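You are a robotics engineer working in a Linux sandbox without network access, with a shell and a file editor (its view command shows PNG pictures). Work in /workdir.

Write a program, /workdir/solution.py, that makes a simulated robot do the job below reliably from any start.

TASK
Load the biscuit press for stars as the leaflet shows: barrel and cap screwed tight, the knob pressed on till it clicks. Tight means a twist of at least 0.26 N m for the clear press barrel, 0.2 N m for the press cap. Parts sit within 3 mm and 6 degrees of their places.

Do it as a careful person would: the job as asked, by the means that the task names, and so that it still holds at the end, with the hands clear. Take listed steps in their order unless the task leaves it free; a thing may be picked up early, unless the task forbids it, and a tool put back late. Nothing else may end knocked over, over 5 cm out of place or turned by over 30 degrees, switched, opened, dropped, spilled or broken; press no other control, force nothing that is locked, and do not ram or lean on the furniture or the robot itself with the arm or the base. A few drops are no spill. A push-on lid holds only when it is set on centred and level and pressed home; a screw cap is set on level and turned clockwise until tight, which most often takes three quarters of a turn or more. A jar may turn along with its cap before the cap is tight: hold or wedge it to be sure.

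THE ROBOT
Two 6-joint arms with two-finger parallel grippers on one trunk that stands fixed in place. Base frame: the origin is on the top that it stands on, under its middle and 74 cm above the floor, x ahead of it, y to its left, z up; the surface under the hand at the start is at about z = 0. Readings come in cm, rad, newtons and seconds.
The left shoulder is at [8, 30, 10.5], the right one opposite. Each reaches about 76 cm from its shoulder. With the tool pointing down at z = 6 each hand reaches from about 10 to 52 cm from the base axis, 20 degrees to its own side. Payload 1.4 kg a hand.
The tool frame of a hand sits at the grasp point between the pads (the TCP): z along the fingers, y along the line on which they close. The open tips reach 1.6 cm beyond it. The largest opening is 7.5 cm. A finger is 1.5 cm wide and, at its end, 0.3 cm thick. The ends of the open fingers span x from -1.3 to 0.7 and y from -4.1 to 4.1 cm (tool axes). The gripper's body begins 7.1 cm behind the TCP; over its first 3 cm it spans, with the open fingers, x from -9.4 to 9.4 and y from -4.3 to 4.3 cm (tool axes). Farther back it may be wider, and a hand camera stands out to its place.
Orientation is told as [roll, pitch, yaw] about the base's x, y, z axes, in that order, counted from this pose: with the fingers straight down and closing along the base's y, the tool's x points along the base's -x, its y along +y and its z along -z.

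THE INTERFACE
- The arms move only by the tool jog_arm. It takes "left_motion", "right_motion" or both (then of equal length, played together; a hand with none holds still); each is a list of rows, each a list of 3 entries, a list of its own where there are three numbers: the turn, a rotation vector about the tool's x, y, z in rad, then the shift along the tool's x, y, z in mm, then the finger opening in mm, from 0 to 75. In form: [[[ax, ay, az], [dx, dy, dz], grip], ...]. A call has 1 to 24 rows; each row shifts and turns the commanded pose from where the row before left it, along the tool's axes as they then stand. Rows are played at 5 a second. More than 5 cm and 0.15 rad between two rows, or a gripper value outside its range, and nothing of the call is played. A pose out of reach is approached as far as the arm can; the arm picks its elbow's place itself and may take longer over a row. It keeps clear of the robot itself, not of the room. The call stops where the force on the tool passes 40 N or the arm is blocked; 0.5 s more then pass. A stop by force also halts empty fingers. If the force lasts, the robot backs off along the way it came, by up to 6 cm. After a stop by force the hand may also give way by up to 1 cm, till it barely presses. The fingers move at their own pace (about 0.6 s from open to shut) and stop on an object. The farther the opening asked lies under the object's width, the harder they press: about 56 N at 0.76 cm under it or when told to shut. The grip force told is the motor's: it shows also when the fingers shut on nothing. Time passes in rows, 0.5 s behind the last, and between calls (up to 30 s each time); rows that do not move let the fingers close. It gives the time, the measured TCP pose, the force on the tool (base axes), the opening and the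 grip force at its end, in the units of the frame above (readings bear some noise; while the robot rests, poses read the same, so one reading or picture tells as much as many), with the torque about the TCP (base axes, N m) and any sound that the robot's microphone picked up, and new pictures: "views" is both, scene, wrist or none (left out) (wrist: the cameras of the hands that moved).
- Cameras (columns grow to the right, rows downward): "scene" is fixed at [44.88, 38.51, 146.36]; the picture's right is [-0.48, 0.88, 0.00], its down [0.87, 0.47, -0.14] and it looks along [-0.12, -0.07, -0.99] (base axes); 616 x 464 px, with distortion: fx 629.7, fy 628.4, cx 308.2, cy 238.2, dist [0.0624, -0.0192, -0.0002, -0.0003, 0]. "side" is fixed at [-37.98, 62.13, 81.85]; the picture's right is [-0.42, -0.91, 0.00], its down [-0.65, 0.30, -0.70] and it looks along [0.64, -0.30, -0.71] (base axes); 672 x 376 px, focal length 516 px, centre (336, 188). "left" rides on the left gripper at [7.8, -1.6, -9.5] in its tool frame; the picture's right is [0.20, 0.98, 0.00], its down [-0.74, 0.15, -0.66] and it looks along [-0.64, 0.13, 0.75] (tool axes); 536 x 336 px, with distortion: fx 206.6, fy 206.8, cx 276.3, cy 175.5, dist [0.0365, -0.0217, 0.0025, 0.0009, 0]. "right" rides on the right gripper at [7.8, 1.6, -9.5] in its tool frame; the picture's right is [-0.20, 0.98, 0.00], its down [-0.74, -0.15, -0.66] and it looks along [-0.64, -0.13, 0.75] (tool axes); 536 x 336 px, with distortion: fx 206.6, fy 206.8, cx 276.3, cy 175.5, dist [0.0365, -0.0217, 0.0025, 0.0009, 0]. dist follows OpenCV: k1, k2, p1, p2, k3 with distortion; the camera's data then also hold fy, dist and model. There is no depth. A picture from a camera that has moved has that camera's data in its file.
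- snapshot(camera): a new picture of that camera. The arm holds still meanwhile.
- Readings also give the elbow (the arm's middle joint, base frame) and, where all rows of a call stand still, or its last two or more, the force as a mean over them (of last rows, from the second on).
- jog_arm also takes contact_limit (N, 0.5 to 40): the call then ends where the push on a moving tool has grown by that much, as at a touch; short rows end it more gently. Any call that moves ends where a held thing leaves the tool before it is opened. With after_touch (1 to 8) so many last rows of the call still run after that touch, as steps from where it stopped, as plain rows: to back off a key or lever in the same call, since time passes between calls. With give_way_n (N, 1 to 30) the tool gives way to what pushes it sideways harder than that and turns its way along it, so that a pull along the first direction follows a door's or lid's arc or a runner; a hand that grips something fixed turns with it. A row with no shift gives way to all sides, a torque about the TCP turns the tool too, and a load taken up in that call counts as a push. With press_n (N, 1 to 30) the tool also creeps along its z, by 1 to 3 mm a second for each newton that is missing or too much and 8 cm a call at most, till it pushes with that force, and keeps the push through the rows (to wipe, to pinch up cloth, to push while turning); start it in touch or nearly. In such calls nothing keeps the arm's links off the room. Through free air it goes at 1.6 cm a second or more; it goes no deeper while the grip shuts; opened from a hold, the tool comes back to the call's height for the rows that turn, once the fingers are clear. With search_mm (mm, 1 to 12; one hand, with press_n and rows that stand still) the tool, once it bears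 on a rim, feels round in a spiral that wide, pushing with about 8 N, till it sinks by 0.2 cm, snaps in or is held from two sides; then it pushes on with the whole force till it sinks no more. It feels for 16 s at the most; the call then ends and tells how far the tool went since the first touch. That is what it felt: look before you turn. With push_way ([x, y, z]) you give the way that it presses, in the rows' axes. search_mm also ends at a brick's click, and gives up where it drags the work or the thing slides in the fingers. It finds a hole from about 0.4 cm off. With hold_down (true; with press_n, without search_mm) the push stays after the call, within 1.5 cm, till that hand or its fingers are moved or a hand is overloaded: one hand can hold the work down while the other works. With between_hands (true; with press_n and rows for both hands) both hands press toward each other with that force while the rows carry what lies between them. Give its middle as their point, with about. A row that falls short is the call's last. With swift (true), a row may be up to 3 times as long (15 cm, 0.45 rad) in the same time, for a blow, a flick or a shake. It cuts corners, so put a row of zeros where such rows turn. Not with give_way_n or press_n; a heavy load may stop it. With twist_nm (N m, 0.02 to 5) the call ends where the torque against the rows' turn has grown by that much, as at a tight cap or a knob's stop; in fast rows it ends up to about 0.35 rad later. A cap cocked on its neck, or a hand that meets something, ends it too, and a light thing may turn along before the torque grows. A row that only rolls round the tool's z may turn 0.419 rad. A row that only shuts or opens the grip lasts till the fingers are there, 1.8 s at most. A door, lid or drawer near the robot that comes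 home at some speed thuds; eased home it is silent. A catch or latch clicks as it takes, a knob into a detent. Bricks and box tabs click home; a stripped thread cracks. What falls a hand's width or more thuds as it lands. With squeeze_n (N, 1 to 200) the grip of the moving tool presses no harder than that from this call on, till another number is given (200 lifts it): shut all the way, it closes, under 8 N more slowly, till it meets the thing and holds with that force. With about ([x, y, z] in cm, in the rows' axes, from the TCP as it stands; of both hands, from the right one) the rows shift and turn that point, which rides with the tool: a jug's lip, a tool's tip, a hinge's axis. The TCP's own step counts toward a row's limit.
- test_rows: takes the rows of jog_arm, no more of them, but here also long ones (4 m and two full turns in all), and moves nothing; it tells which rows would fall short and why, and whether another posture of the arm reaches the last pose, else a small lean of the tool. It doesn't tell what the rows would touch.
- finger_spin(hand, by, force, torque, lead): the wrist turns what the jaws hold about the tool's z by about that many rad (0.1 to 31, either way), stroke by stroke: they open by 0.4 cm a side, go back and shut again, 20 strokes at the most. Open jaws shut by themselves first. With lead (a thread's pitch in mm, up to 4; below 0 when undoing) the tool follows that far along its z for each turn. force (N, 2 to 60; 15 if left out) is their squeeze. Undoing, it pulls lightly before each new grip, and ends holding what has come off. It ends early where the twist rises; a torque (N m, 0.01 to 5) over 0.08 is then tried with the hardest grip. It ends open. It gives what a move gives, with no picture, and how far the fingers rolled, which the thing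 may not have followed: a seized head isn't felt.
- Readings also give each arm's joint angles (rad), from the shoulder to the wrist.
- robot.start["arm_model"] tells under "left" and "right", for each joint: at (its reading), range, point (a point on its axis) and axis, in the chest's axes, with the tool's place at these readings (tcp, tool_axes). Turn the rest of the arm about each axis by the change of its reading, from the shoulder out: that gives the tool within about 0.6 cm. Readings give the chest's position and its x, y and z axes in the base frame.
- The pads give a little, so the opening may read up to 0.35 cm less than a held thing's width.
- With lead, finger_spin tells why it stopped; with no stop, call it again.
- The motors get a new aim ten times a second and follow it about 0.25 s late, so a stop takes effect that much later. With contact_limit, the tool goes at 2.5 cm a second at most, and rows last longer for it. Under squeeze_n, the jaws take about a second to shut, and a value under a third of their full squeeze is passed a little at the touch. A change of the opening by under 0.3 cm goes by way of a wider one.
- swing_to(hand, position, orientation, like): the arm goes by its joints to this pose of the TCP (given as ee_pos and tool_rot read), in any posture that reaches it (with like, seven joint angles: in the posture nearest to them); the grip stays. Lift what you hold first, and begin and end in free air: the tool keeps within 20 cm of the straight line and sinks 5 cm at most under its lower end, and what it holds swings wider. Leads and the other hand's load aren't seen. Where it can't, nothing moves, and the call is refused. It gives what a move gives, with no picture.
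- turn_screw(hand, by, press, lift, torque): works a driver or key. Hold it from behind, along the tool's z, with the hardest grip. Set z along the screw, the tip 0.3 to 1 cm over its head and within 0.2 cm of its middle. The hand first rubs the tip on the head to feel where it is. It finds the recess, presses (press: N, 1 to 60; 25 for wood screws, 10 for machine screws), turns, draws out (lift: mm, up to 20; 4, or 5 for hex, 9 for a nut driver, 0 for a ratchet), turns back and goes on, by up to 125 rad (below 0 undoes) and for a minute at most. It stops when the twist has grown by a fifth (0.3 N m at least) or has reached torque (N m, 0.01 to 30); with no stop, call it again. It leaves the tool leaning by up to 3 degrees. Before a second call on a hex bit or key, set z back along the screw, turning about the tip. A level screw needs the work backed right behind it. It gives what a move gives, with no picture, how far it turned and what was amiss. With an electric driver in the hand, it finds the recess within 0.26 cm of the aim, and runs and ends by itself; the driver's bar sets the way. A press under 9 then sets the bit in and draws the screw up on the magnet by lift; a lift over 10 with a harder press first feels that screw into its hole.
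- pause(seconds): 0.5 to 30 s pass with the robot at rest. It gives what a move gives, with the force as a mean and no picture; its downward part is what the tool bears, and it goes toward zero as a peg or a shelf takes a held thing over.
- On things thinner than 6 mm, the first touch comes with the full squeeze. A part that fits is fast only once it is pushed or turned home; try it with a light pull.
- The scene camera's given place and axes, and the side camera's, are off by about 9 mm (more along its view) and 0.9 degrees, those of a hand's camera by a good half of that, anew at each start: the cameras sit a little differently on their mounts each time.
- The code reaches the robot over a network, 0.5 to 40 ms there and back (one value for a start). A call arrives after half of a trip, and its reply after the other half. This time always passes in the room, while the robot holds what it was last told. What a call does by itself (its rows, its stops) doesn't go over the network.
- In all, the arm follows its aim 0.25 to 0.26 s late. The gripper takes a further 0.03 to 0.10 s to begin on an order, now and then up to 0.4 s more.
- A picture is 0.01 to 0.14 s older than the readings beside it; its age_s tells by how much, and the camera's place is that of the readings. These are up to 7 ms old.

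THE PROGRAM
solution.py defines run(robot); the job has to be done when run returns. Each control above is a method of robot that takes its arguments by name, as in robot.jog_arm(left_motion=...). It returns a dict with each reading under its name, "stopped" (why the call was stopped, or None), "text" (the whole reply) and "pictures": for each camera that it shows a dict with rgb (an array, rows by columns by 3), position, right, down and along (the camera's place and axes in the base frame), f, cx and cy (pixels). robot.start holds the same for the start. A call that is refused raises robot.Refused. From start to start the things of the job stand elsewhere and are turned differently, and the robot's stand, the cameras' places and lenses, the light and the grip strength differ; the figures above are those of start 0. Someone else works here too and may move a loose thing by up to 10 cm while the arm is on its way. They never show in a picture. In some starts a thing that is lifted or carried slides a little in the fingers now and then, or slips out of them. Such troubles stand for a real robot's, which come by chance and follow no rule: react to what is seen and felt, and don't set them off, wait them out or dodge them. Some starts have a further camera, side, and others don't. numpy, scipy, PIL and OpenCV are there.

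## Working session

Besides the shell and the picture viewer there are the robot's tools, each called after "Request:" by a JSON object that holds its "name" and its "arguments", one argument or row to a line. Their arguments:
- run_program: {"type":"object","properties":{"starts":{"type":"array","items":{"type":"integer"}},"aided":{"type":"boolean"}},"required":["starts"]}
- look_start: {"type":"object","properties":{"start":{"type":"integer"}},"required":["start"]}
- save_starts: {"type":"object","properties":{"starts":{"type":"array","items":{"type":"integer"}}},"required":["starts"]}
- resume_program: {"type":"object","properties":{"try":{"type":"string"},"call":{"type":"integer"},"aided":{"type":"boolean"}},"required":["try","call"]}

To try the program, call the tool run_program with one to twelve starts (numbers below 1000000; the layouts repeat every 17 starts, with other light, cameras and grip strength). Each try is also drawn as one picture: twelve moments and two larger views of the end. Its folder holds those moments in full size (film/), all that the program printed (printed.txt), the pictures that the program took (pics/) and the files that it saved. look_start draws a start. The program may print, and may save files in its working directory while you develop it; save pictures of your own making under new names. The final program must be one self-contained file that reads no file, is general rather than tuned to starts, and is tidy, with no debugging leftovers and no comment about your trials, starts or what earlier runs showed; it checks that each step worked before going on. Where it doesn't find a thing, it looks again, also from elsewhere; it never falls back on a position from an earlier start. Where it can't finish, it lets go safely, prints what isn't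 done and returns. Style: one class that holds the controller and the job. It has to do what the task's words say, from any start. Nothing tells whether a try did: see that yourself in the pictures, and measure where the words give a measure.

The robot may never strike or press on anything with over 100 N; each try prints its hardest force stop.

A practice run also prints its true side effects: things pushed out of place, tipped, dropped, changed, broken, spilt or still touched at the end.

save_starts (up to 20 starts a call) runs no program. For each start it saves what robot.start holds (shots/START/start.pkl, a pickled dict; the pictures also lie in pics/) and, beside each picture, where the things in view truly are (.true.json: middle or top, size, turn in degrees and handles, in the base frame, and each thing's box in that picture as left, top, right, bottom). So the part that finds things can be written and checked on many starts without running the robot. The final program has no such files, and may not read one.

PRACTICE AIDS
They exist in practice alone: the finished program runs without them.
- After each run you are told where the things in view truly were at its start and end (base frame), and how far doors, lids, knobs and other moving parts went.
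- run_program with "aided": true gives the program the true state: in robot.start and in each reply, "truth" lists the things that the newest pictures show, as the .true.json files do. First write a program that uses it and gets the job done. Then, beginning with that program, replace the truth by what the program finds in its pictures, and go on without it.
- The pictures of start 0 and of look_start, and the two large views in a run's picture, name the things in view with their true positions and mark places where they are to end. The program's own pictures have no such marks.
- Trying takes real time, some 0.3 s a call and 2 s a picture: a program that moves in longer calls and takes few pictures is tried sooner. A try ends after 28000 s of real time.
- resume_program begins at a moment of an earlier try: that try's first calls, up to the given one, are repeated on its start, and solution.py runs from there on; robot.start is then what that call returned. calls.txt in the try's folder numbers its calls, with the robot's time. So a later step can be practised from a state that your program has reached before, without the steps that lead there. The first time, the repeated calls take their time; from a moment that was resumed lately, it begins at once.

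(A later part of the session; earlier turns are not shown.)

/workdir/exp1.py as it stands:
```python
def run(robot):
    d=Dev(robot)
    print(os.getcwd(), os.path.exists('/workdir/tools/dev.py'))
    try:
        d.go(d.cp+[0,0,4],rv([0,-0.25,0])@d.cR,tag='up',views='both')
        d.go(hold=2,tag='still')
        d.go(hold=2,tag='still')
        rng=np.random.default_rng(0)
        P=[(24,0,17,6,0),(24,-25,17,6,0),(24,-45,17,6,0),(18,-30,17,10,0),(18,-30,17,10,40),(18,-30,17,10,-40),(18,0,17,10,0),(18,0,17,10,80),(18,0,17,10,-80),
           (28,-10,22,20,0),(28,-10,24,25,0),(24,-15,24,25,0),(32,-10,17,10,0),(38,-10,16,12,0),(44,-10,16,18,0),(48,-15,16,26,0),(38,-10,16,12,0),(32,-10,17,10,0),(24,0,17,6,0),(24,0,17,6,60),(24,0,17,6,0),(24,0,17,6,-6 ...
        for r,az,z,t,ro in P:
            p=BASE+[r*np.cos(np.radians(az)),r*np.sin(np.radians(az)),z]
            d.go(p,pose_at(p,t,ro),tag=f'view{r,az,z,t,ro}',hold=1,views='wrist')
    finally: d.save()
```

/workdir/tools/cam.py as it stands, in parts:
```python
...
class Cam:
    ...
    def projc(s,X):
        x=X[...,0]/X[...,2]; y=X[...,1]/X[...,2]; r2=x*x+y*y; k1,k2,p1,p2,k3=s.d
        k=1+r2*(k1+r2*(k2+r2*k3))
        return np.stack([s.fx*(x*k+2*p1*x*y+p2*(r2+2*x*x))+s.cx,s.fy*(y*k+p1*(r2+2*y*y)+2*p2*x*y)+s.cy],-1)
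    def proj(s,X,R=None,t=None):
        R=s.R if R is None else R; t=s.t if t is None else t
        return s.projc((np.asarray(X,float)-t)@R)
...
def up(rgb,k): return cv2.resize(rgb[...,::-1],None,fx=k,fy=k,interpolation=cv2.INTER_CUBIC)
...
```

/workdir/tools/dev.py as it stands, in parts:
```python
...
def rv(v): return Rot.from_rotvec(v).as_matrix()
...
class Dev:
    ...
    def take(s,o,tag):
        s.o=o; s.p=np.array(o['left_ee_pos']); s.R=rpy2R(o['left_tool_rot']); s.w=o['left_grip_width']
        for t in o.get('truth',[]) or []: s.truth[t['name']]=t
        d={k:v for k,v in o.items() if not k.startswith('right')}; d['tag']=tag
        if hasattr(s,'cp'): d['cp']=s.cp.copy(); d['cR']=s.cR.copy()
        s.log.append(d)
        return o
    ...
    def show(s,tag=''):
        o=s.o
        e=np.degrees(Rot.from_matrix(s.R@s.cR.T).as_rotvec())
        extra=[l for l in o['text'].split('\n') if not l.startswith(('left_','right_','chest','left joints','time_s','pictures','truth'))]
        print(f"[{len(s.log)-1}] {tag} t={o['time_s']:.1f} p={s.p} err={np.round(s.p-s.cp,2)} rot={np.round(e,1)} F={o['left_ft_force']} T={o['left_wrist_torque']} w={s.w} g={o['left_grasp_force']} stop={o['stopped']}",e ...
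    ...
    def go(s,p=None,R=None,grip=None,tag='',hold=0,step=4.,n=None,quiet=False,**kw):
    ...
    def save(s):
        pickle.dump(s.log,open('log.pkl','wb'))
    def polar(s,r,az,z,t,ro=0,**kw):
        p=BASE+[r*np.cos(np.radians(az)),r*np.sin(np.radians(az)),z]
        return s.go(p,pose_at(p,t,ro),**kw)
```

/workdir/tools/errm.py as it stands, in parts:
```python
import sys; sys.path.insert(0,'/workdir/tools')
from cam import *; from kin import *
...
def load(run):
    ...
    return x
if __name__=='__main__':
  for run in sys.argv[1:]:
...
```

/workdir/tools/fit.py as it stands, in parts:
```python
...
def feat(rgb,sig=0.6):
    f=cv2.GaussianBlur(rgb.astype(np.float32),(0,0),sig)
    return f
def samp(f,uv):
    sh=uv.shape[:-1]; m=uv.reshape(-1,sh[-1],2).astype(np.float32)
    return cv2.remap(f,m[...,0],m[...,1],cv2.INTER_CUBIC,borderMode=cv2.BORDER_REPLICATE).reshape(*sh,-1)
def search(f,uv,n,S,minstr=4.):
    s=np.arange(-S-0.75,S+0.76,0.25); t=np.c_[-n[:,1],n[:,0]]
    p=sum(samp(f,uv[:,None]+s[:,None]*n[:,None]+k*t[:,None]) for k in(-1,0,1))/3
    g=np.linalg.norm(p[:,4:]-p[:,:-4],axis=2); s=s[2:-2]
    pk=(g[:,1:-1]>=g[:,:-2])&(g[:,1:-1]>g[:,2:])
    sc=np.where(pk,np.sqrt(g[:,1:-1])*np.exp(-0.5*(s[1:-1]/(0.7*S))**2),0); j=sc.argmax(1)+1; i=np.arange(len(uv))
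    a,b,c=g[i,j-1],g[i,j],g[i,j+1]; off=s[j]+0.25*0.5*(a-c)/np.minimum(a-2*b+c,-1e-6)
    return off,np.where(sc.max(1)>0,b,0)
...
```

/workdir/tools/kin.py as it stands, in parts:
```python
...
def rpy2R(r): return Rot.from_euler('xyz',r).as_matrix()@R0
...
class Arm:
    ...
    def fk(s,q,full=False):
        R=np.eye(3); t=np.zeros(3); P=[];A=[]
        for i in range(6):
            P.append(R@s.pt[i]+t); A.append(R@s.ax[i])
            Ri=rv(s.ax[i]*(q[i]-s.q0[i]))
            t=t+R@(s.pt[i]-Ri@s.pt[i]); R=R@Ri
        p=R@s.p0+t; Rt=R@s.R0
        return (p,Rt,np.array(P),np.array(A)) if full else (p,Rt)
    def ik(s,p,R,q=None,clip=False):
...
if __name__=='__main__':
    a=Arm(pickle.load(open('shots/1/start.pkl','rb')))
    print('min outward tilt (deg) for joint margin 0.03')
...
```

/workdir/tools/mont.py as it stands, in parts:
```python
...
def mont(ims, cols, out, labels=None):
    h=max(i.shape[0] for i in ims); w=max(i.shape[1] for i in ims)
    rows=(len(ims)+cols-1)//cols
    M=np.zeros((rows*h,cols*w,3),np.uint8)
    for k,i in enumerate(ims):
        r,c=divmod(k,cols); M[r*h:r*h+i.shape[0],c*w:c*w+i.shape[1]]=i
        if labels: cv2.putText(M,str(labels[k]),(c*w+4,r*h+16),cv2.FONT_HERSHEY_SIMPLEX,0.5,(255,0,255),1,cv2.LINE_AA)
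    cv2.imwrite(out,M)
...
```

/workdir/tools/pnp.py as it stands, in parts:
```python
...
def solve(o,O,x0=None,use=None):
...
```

View /workdir/out/m.png

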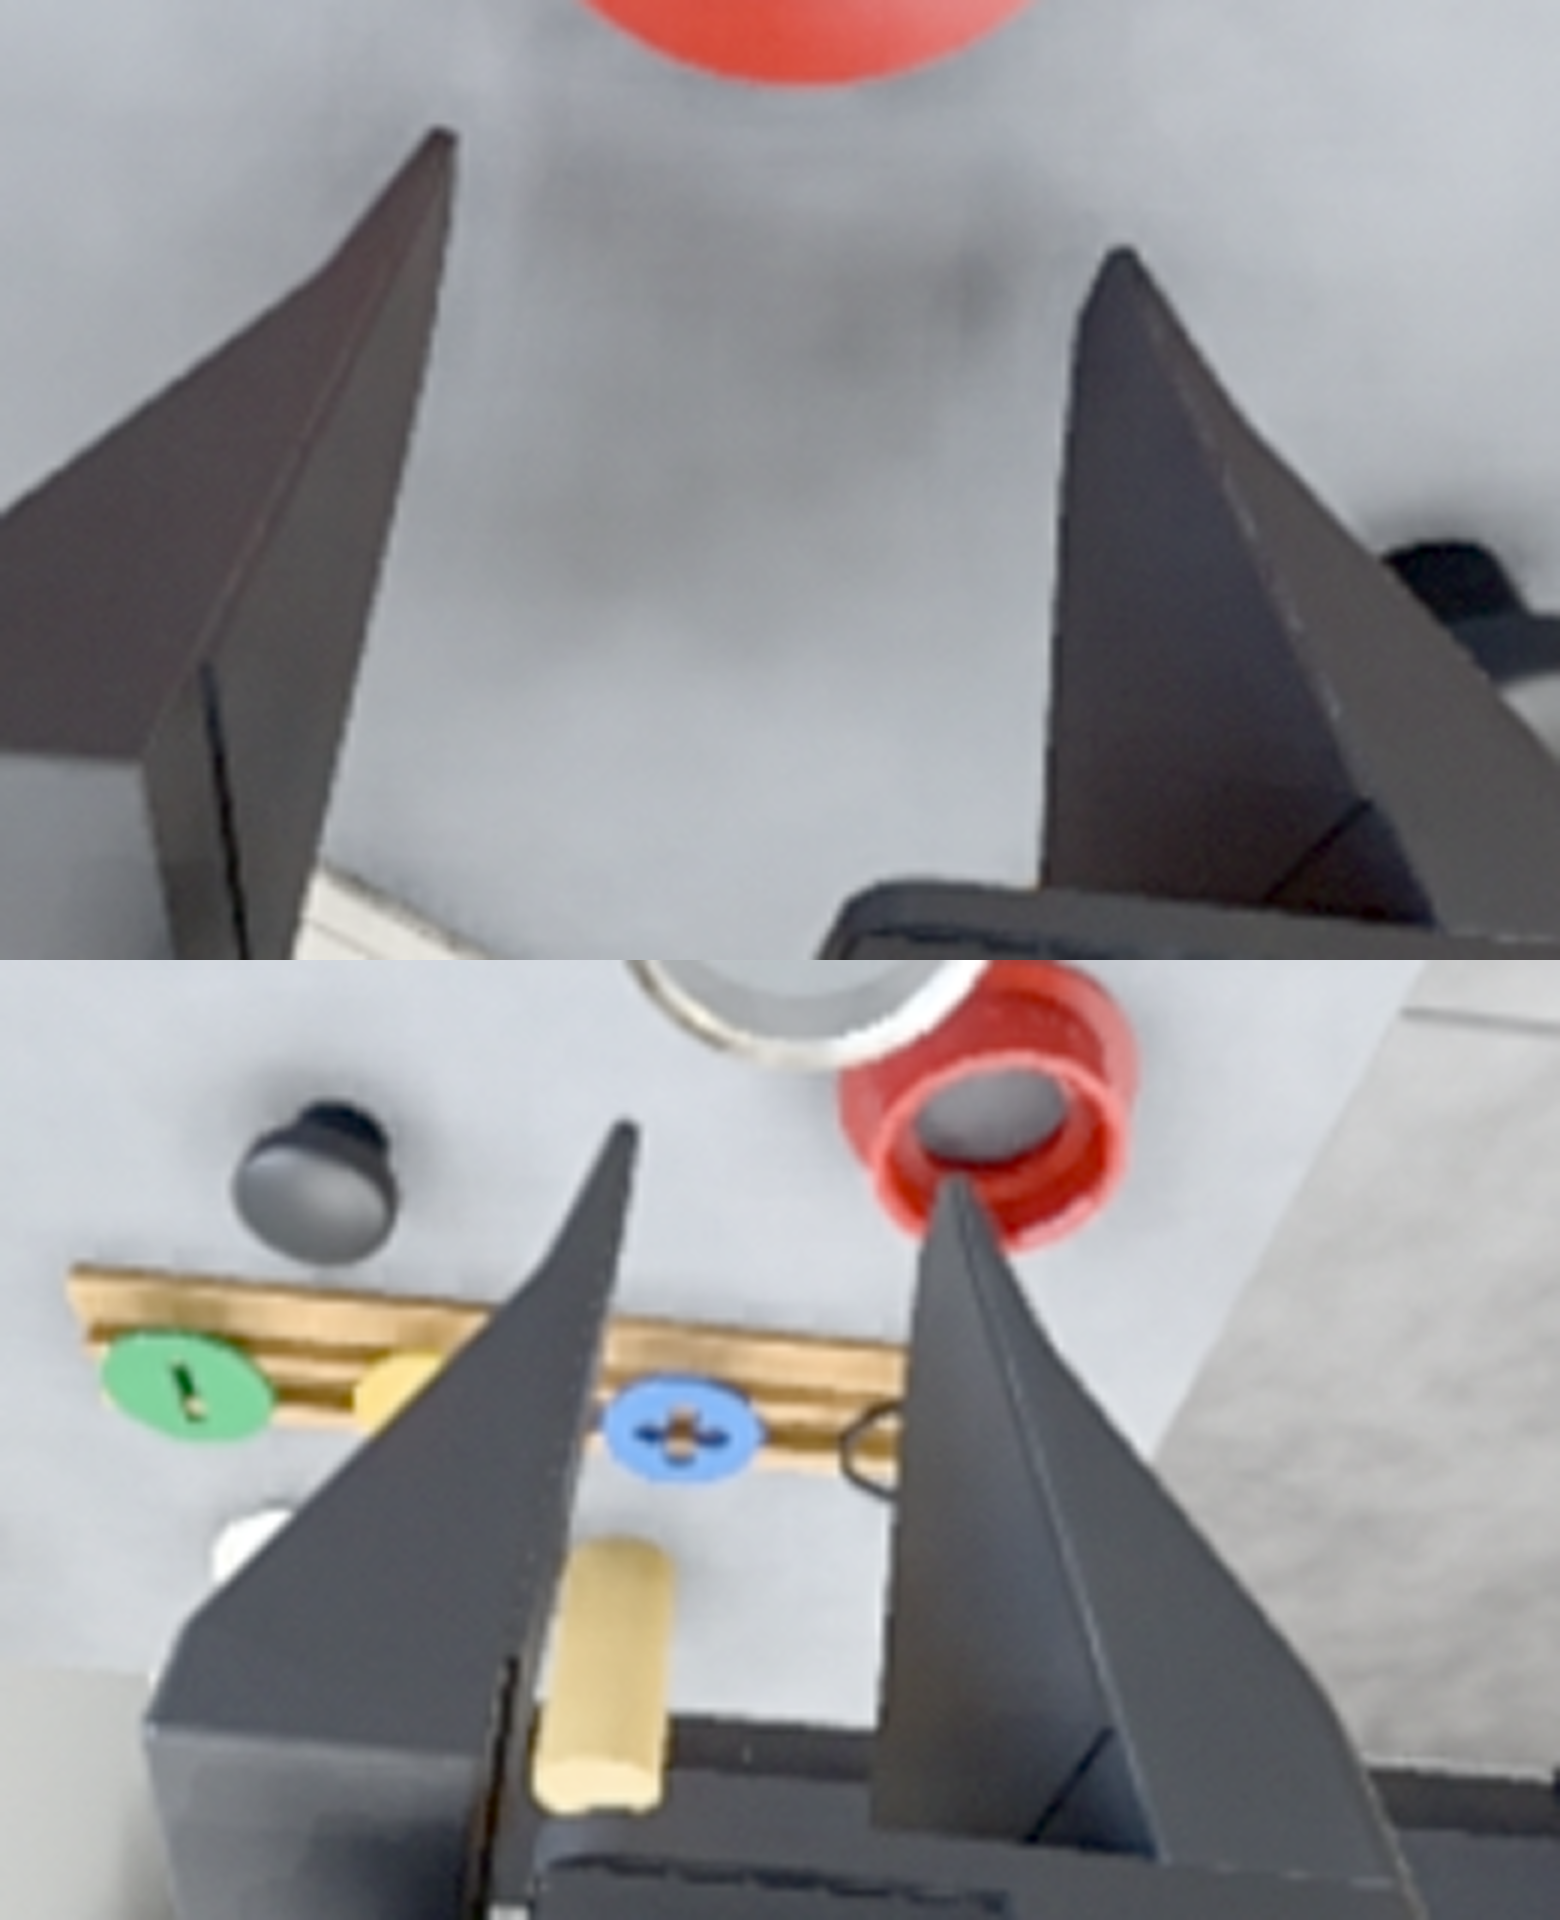

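```bash
cd /workdir && cat > tools/fing.py <<'E'
import sys,glob; sys.path.insert(0,'/workdir/tools')
from fit import *; from kin import *; from mont import mont
np.set_printoptions(precision=3,suppress=True,linewidth=200)
MT=np.array([7.8,-1.6,-9.53]); u,_,v=np.linalg.svd(np.array([[0.203,0.979,0],[-0.7385,0.153,-0.6565],[-0.643,0.133,0.754]]).T); MR=u@v
def pose(m): return MR@rv(m[:3]),MT+m[3:]
NS=[20,12,2,5,26]
SEG=np.concatenate([[i]*n for i,n in enumerate(NS)]); FR=np.concatenate([(np.arange(n)+1)/(n+1) for n in NS])[:,None]
def pts(V,w):
    X=V[SEG]*(1-FR)+V[SEG+1]*FR+[0,w/2,0]; T=V[SEG+1]-V[SEG]
    return np.r_[X*[1,-1,1],X],np.r_[-T*[1,-1,1],T]
if __name__=='__main__':
    V=np.array([(1.25,2.6,-7.4),(1.05,0.58,-2.07),(0.7,0.2,1.45),(0.7,0,1.5),(-0.6,0,1.3),(-3.87,0,-4.0)])
    D=[]
    for d in sorted(glob.glob('shots/*'),key=lambda s:int(s[6:])):
        st=pickle.load(open(d+'/start.pkl','rb')); D.append((int(d[6:]),st['pictures']['left']['rgb'],7.5))
    c=Cam(st['pictures']['left'])
    for s in (0,3,5,7,11,13):
        L=pickle.load(open(f'runs/006_start{s}/log.pkl','rb')); D+=[(s,L[i]['pictures']['left']['rgb'],w) for i,w in ((2,7.5),(4,4.5),(5,1.5),(6,7.5),(7,4.5))]
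    L2=pickle.load(open('runs/005_start6/log.pkl','rb')); L1=pickle.load(open('runs/004_start1/log.pkl','rb'))
    D+=[(6,L2[i]['pictures']['left']['rgb'],w) for i,w in((15,7.5),(19,7.5),(3,5.5),(4,3.5),(5,1.5),(23,7.5))]+[(1,L1[i]['pictures']['left']['rgb'],7.5) for i in(12,27)]
    ids=sorted({d[0] for d in D}); M=np.zeros((len(ids),6)); F=[feat(d[1]) for d in D]
    def uvn(V,w,m):
        X,T=pts(V,w); uv=c.proj(X,*pose(m)); d=c.proj(X+.01*T,*pose(m))-uv; d/=np.linalg.norm(d,axis=1)[:,None]; return uv,np.c_[d[:,1],-d[:,0]]
    for k,s in enumerate(ids):
        js=[j for j,d in enumerate(D) if d[0]==s and d[2]==7.5]; g=np.log(np.max([F[j].mean(2) for j in js],0)+20); best=-9
        X,T=pts(V,7.5); uv,n=uvn(V,7.5,np.zeros(6))
        G=np.stack(np.meshgrid(np.arange(-1.5,1.51,.1),np.arange(-1.5,1.51,.1),np.arange(-1.5,1.51,.25)),-1).reshape(-1,3)@MR.T
        u=c.projc((X[None]-MT-G[:,None])@MR)
        sc=np.clip(samp(g,u-1.5*n)-samp(g,u+1.5*n),-.3,.3)[...,0].mean(1)
        if k==0: print('sign',sc.min(),sc.max())
        M[k,3:]=G[np.abs(sc).argmax()]
    free=np.ones((6,3),bool); free[3:,1]=False; V0=V.copy(); nf=free.sum()
    for S in(4,3,3,2,2,1.5,1.5,1.2,1.2,1.2,1.2,1.2):
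        N=nf+M.size; H=np.zeros((N,N)); b=np.zeros(N); allr=[]
        for d,f in zip(D,F):
            k=ids.index(d[0]); uv,n=uvn(V,d[2],M[k]); off,st=search(f,uv,n,S)
            def fun(x):
                W=V.copy(); W[free]+=x[:nf]; return (c.proj(pts(W,d[2])[0],*pose(M[k]+x[nf:]))*n).sum(1)
            f0=fun(np.zeros(nf+6)); Jm=np.array([(fun(e*1e-4)-f0)/1e-4 for e in np.eye(nf+6)]).T
            w=(st>10)/(1+(off/(0.25*S))**2)/0.4**2; ix=np.r_[:nf,nf+6*k:nf+6*k+6]
            H[np.ix_(ix,ix)]+=Jm.T@(Jm*w[:,None]); b[ix]+=Jm.T@(w*off); allr.append(np.where(st>10,off,np.nan))
        pw=np.r_[np.full(nf,1/.3**2),np.tile(1/np.array([.008]*3+[.4]*3)**2,len(ids))]
        dx=np.linalg.solve(H+np.diag(pw),b-pw*np.r_[(V-V0)[free],M.ravel()]); V[free]+=dx[:nf]; M+=dx[nf:].reshape(-1,6); print(np.nanmedian(np.abs(allr)).round(3),end=' ')
    print(); print(V); print(np.nanmedian(allr,0).round(1))
    for s,m in zip(ids,M):
        if s in (0,1,3,5,6,7,11,13): print(s,np.degrees(m[:3]),m[3:])
    print('mean',np.degrees(M[:,:3].mean(0)),M[:,3:].mean(0),'sd',np.degrees(M[:,:3].std(0)),M[:,3:].std(0))
    pickle.dump((V,dict(zip(ids,M))),open('out/fing.pkl','wb')); ims=[]
    for d in D[:4]+D[38:40]+D[-6:-3]:
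        im=up(d[1],2)
        for u in uvn(V,d[2],M[ids.index(d[0])])[0]: cv2.circle(im,tuple(np.round(((u+.5)*2-.5)*16).astype(int)),12,(0,255,0),-1,cv2.LINE_AA,4)
        ims.append(im[230:560,240:800])
    mont(ims,3,'out/m.png')
E
time python3 tools/fing.py
```

```text
sign -0.035661332 0.2643902
0.958 0.357 0.294 0.265 0.246 0.229 0.22 0.202 0.191 0.183 0.176 0.173 
[[ 0.796  3.099 -7.217]
 [ 0.7    0.709 -1.261]
 [ 0.702  0.226  1.426]
 [ 0.571  0.     1.489]
 [-0.613  0.     1.429]
 [-4.366  0.    -3.653]]
[-0.1 -0.2 -0.1 -0.1  0.3  0.  -0.2 -0.1 -0.  -0.  -0.  -0.   0.   0.   0.1  0.1  0.1  0.1  0.1  0.1  0.1  0.   0.1  0.1  0.1  0.1  0.1  0.1  0.   0.1  0.1  0.1  0.   0.   0.  -0.1 -0.1 -0.1  0.
  0.1  0.1  0.  -0.1 -0.1 -0.2 -0.2 -0.2 -0.   0.   0.2  0.3  0.4  0.5  0.6  0.7  0.8  0.9  1.1  1.1  1.   0.2 -0.2  0.7 -0.5 -0.5 -0.1  0.7 -0.4 -0.3  0.2 -0.2  0.8  0.4 -0.  -0.  -0.1 -0.  -0.
 -0.1 -0.1 -0.  -0.  -0.1 -0.  -0.1 -0.1 -0.1 -0.1 -0.  -0.  -0.1 -0.  -0.1 -0.1 -0.1 -0.  -0.1 -0.1 -0.   0.1  0.  -0.  -0.   0.1  0.5  0.3  0.2  0.1 -0.  -0.1 -0.2 -0.2 -0.3 -0.2 -0.2 -0.1 -0.1
 -0.1 -0.  -0.1 -0.1  0.1 -0.  -0.   0.   0.1  0.1  0.1  0.   0.1]
0 [-0.69   0.612 -0.455] [-0.311  0.482  0.448]
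1 [-0.428  0.393  0.154] [-0.105 -0.092 -0.613]
3 [ 0.748  0.319 -0.049] [ 0.444  0.152 -1.022]
5 [ 0.03   0.545 -0.168] [ 0.279 -0.19   0.191]
6 [-0.129  0.17   0.04 ] [ 0.264 -0.38  -0.781]
7 [-0.015  0.332 -0.019] [-0.248 -0.462  0.215]
11 [-0.014  0.079 -0.147] [-0.499  0.109  0.54 ]
13 [-0.316  0.292 -0.662] [-0.464  0.024  0.326]
mean [-0.057  0.344 -0.005] [ 0.069 -0.055 -0.069] sd [0.303 0.234 0.262] [0.477 0.287 0.615]
real	0m7.297s
user	0m6.281s
sys	0m0.713s
```

View /workdir/out/m.png

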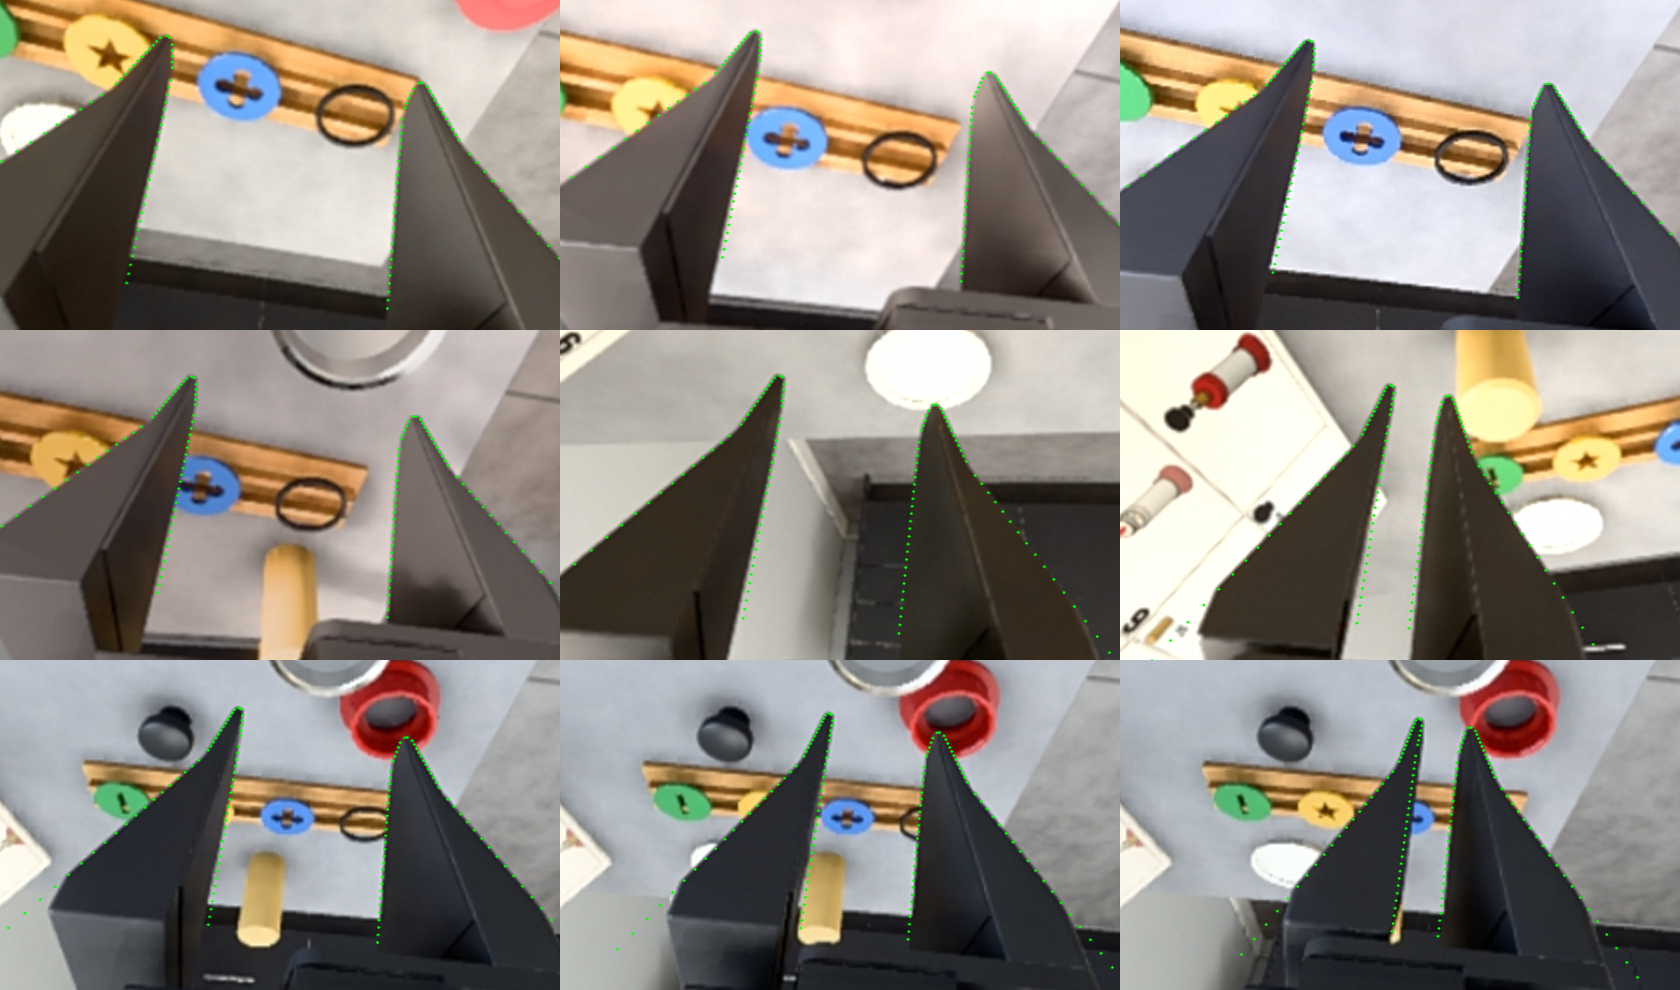

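```bash
cd /workdir && python3 - <<'E'
s=open('tools/fing.py').read()
s=s.replace("V=np.array([(1.25,2.6,-7.4),(1.05,0.58,-2.07),(0.7,0.2,1.45),(0.7,0,1.5),(-0.6,0,1.3),(-3.87,0,-4.0)])","V=np.array([(0.7,2.4,-5.5),(0.7,0.7,-1.26),(0.7,0.22,1.5),(0.6,0,1.55),(-0.7,0.02,1.45),(-3.9,0.08,-3.0)])")
s=s.replace("free[3:,1]=False","free[0,2]=free[5,2]=False")
s=s.replace("for S in(4,3,3,2,2,1.5,1.5,1.2,1.2,1.2,1.2,1.2)","for S in(4,3,3,3,2,2,2,2)+(1.5,)*20")
open('tools/fing.py','w').write(s)
E
time python3 tools/fing.py
```

```text
sign -0.03193881 0.29763424
0.601 0.176 0.143 0.137 0.135 0.132 0.129 0.131 0.127 0.127 0.128 0.127 0.126 0.126 0.127 0.126 0.124 0.126 0.125 0.127 0.126 0.125 0.125 0.126 0.126 0.126 0.124 0.125 
[[ 0.679  2.509 -5.5  ]
 [ 0.675  0.729 -1.25 ]
 [ 0.657  0.253  1.482]
 [ 0.524  0.031  1.579]
 [-0.659 -0.021  1.338]
 [-4.583  0.206 -3.   ]]
[-0.  -0.  -0.  -0.  -0.   0.  -0.   0.   0.   0.   0.  -0.   0.   0.  -0.   0.   0.  -0.   0.1 -0.  -0.  -0.   0.   0.   0.   0.  -0.  -0.  -0.   0.   0.   0.1 -0.1 -0.1 -0.  -0.1  0.   0.1  0.4
  0.6  0.4  0.3  0.1  0.1 -0.1 -0.2 -0.3 -0.2 -0.2 -0.2 -0.1 -0.1 -0.1 -0.1 -0.1  0.   0.   0.1  0.1  0.1  0.1  0.2  0.1  0.1  0.2  1.   1.1  0.4 -0.  -0.1 -0.1 -0.  -0.1 -0.1 -0.  -0.  -0.1 -0.
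 -0.  -0.  -0.  -0.   0.  -0.  -0.  -0.  -0.   0.   0.   0.  -0.   0.  -0.  -0.1 -0.1 -0.  -0.   0.1  0.1  0.1 -0.  -0.1 -0.2  0.1  0.5  0.4  0.3  0.2  0.  -0.1 -0.2 -0.2 -0.2 -0.2 -0.2 -0.1 -0.1
 -0.1 -0.1 -0.1 -0.1 -0.   0.  -0.  -0.   0.   0.   0.1  0.1  0.1]
0 [-0.653  0.572 -0.401] [-0.307  0.486  0.431]
1 [-0.41   0.255  0.232] [-0.094 -0.071 -0.63 ]
3 [ 0.692  0.275 -0.033] [ 0.47   0.151 -1.037]
5 [ 0.044  0.443 -0.077] [ 0.294 -0.177  0.173]
6 [-0.157 -0.039  0.163] [ 0.296 -0.343 -0.807]
7 [-0.033  0.224 -0.005] [-0.222 -0.454  0.188]
11 [ 0.024 -0.263 -0.015] [-0.479  0.177  0.513]
13 [-0.275 -0.025 -0.497] [-0.443  0.089  0.293]
mean [-0.048  0.218  0.09 ] [ 0.039 -0.044 -0.027] sd [0.304 0.312 0.265] [0.493 0.3   0.684]
real	0m10.734s
user	0m9.524s
sys	0m0.494s
```

```bash
cd /workdir && python3 - <<'E'
s=open('tools/dev.py').read()
s=s.replace("        s.o=o; s.p=np.array(o['left_ee_pos'])","        if 'left_ee_pos' not in o: s.log.append(dict(o,tag=tag)); return o\n        s.o=o; s.p=np.array(o['left_ee_pos'])")
open('tools/dev.py','w').write(s)
E
cat > exp4.py <<'E'
def run(robot):
    d=Dev(robot); rng=np.random.default_rng(1)
    try:
        d.go(d.cp+[-0.5,0,1.8],tag='up',quiet=True)
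        for (r,az,z,t) in ((27,-10,15.5,3),(26,-10,23,20)):
            d.polar(r,az,z,t,0,tag='f0',quiet=True)
            p=d.cp.copy(); R=d.cR.copy()
            for ax in ([0,1,0],[1,0,0],[0,0,-1]):
                for k in (1,2,3,4,5,6,7,8,7,6,5,4,3,2,1,0): d.go(p+np.array(ax)*k*0.1,tag=f'step{ax}{k}',quiet=True)
            for k in range(25): d.go(p+rng.normal(size=3)*0.5-[0,0,.5],rv(rng.normal(size=3)*0.015)@R,tag='rand',quiet=True,hold=k%2)
            d.take(robot.pause(seconds=2),'pause')
    finally: d.save()
E
cat tools/dev.py exp4.py > solution.py
```

```text
(no output)
```

Request:
{"name": "run_program", "arguments": {
  "starts": [1,6],
  "aided": true
}}

```text
start 1: the program ran to its end; ended at 117 s after 151 calls; force stops 0; side effects: none; picture: runs/007_start1/film.png
truly, at the start (base frame, cm): press foot middle [36.0, 27.3, 1.6], turned -130.0 degrees; star disc middle [50.0, 19.6, 2.0], turned 178.0 degrees; sealing ring middle [50.5, 34.3, 2.0], turned 178.0 degrees; roll of chilled dough middle [66.8, 1.9, 4.5], turned -164.0 degrees; plunger middle [24.8, 30.7, 5.0], turned -170.0 degrees; brass stop sleeve middle [33.3, 35.7, 1.1], turned -46.0 degrees; clear press barrel middle [21.7, 22.5, 5.5], turned -151.0 degrees; press cap middle [33.5, 8.9, 1.4], turned 53.0 degrees; palm knob middle [12.4, 18.6, 1.7], turned -52.0 degrees; clover disc middle [50.3, 26.9, 2.0], turned 178.0 degrees; disc rest middle [50.2, 23.3, 0.9], turned 88.0 degrees; leaflet middle [39.8, -13.1, 13.3], turned -168.0 degrees; ribbon disc middle [49.8, 12.2, 2.0], turned 178.0 degrees; dough dish middle [63.0, 15.5, 0.5], turned -180.0 degrees
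truly, at the end (base frame, cm): press foot middle [36.0, 27.3, 1.6], turned -130.0 degrees; star disc middle [50.0, 19.6, 2.0], turned 178.0 degrees; sealing ring middle [50.5, 34.3, 2.0], turned 178.0 degrees; roll of chilled dough middle [66.8, 1.9, 4.5], turned -164.0 degrees; plunger middle [24.8, 30.7, 5.0], turned -170.0 degrees; brass stop sleeve middle [33.3, 35.7, 1.1], turned -46.0 degrees; clear press barrel middle [21.7, 22.5, 5.5], turned -151.0 degrees; press cap middle [33.5, 8.9, 1.4], turned 53.0 degrees; palm knob middle [12.4, 18.6, 1.7], turned -52.0 degrees; leaflet middle [39.8, -13.1, 13.3], turned -168.0 degrees; clover disc middle [50.3, 26.9, 2.0], turned 178.0 degrees; disc rest middle [50.2, 23.3, 0.9], turned 88.0 degrees; ribbon disc middle [49.8, 12.2, 2.0], turned 178.0 degrees; dough dish middle [63.0, 15.5, 0.5], turned -180.0 degrees

start 6: the program ran to its end; ended at 122 s after 151 calls; force stops 0; side effects: none; picture: runs/007_start6/film.png
truly, at the start (base frame, cm): press foot middle [38.4, 34.1, 1.6], turned 83.0 degrees; star disc middle [50.9, 20.1, 2.0], turned -180.0 degrees; sealing ring middle [50.9, 34.9, 2.0], turned -180.0 degrees; roll of chilled dough middle [61.4, 25.9, 4.5], turned 16.0 degrees; plunger middle [13.6, 8.2, 5.0], turned 148.0 degrees; brass stop sleeve middle [11.7, 17.6, 1.1], turned 157.0 degrees; clear press barrel middle [28.7, 28.1, 5.5], turned 31.0 degrees; press cap middle [26.7, 14.3, 1.4], turned 159.0 degrees; palm knob middle [42.4, 17.7, 1.7], turned 78.0 degrees; clover disc middle [50.9, 27.5, 2.0], turned -180.0 degrees; disc rest middle [50.9, 23.8, 0.9], turned 90.0 degrees; leaflet middle [45.6, -11.4, 13.3], turned -170.0 degrees; ribbon disc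 middle [50.9, 12.7, 2.0], turned -180.0 degrees; dough dish middle [63.0, 15.5, 0.5], turned -180.0 degrees
truly, at the end (base frame, cm): press foot middle [38.4, 34.1, 1.6], turned 83.0 degrees; star disc middle [50.9, 20.1, 2.0], turned -180.0 degrees; sealing ring middle [50.9, 34.9, 2.0], turned -180.0 degrees; roll of chilled dough middle [61.4, 25.9, 4.5], turned 16.0 degrees; plunger middle [13.6, 8.2, 5.0], turned 148.0 degrees; brass stop sleeve middle [11.7, 17.6, 1.1], turned 157.0 degrees; clear press barrel middle [28.7, 28.1, 5.5], turned 31.0 degrees; press cap middle [26.7, 14.3, 1.4], turned 159.0 degrees; palm knob middle [42.4, 17.7, 1.7], turned 78.0 degrees; leaflet middle [45.6, -11.4, 13.3], turned -170.0 degrees; clover disc middle [50.9, 27.5, 2.0], turned -180.0 degrees; disc rest middle [50.9, 23.8, 0.9], turned 90.0 degrees; ribbon disc middle [50.9, 12.7, 2.0], turned -180.0 degrees; dough dish middle [63.0, 15.5, 0.5], turned -180.0 degrees
```

```bash
cd /workdir && cat > tools/fric.py <<'E'
import sys; sys.path.insert(0,'tools')
from kin import *
import cv2
np.set_printoptions(precision=1,suppress=True,linewidth=200)
W=1500;H=150; im=np.full((H*6*len(sys.argv[1:]),W,3),255,np.uint8)
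for n,run in enumerate(sys.argv[1:]):
    L=pickle.load(open(run+'/log.pkl','rb')); a=Arm(L[0]); Q=[];C=[];E=[]
    for o in L[2:]:
        q=np.array(o['left_joint angles'])[J]; qc,_=a.ik(o['cp'],o['cR'],q); Q.append(q); C.append(qc)
        p,R=a.fk(q); E.append(np.r_[p-o['left_ee_pos'],np.degrees(Rot.from_matrix(R@rpy2R(o['left_tool_rot']).T).as_rotvec())])
    Q=np.array(Q)*1000;C=np.array(C)*1000
    print('fk-read mean',np.mean(E,0).round(3).tolist(),'sd',np.std(E,0).round(3).tolist())
    for j in range(6):
        y0=H*(6*n+j)+H//2; m=np.r_[[np.median(C[:75,j])]*75,[np.median(C[75:,j])]*(len(C)-75)]
        for A,col in ((C,(0,0,255)),(Q,(255,0,0))):
            pts=np.c_[np.arange(len(A))*10,y0-(A[:,j]-m)*1.8].astype(np.int32); cv2.polylines(im,[pts],False,col,1,cv2.LINE_AA)
        cv2.line(im,(0,y0+H//2),(W,y0+H//2),(0,0,0))
        dq=np.diff(Q[:,j]); e=(C-Q)[1:,j]
        print(j,'up',np.percentile(e[dq>3],[10,50,90]) if (dq>3).any() else None,'down',np.percentile(e[dq<-3],[10,50,90]) if (dq<-3).any() else None,'still',np.percentile(e[abs(dq)<=1],[0,100]))
cv2.imwrite('out/m.png',im)
E
python3 tools/fric.py runs/007_start1 runs/007_start6
```

```text
fk-read mean [0.0, 0.018, 0.012, -0.008, -0.003, 0.03] sd [0.022, 0.024, 0.022, 0.045, 0.063, 0.059]
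0 up [-0.9  3.2  5.7] down [-6.8 -5.3 -0.8] still [-6.7  8.1]
1 up [ 3.8  5.9 10.6] down [-11.9  -7.8  -2.8] still [-11.   12.6]
2 up [ 1.5  6.3 10.2] down [-15.6 -10.8  -6.3] still [-20.1  12.6]
3 up [2.2 4.4 7.3] down [-9.1 -3.1 -0.2] still [-7.   8.3]
4 up [2.4 3.8 6. ] down [-8.1 -4.9 -0.8] still [-9.1  6.8]
5 up [0.2 2.8 6.2] down [-8.1 -4.3 -1.5] still [-9.2  6.7]
fk-read mean [-0.006, -0.007, -0.0, -0.005, 0.004, -0.005] sd [0.021, 0.019, 0.025, 0.045, 0.07, 0.057]
0 up [3.2 4.2 7.2] down [-6.5 -3.9 -1.6] still [-7.3  6.3]
1 up [3.1 6.3 9.5] down [-13.7  -9.9  -5. ] still [-12.3  11. ]
2 up [ 2.6  6.1 10.9] down [-12.9  -8.4  -5.1] still [-13.2   9.3]
3 up [1.6 5.1 8.8] down [-9.4 -6.4 -2.4] still [-6.2  8.9]
4 up [3.3 6.8 8.9] down [-6.6 -2.8 -0.1] still [-7.6  7.2]
5 up [1.1 4.3 6.9] down [-9.6 -6.6 -1.6] still [-10.8   6.1]
```

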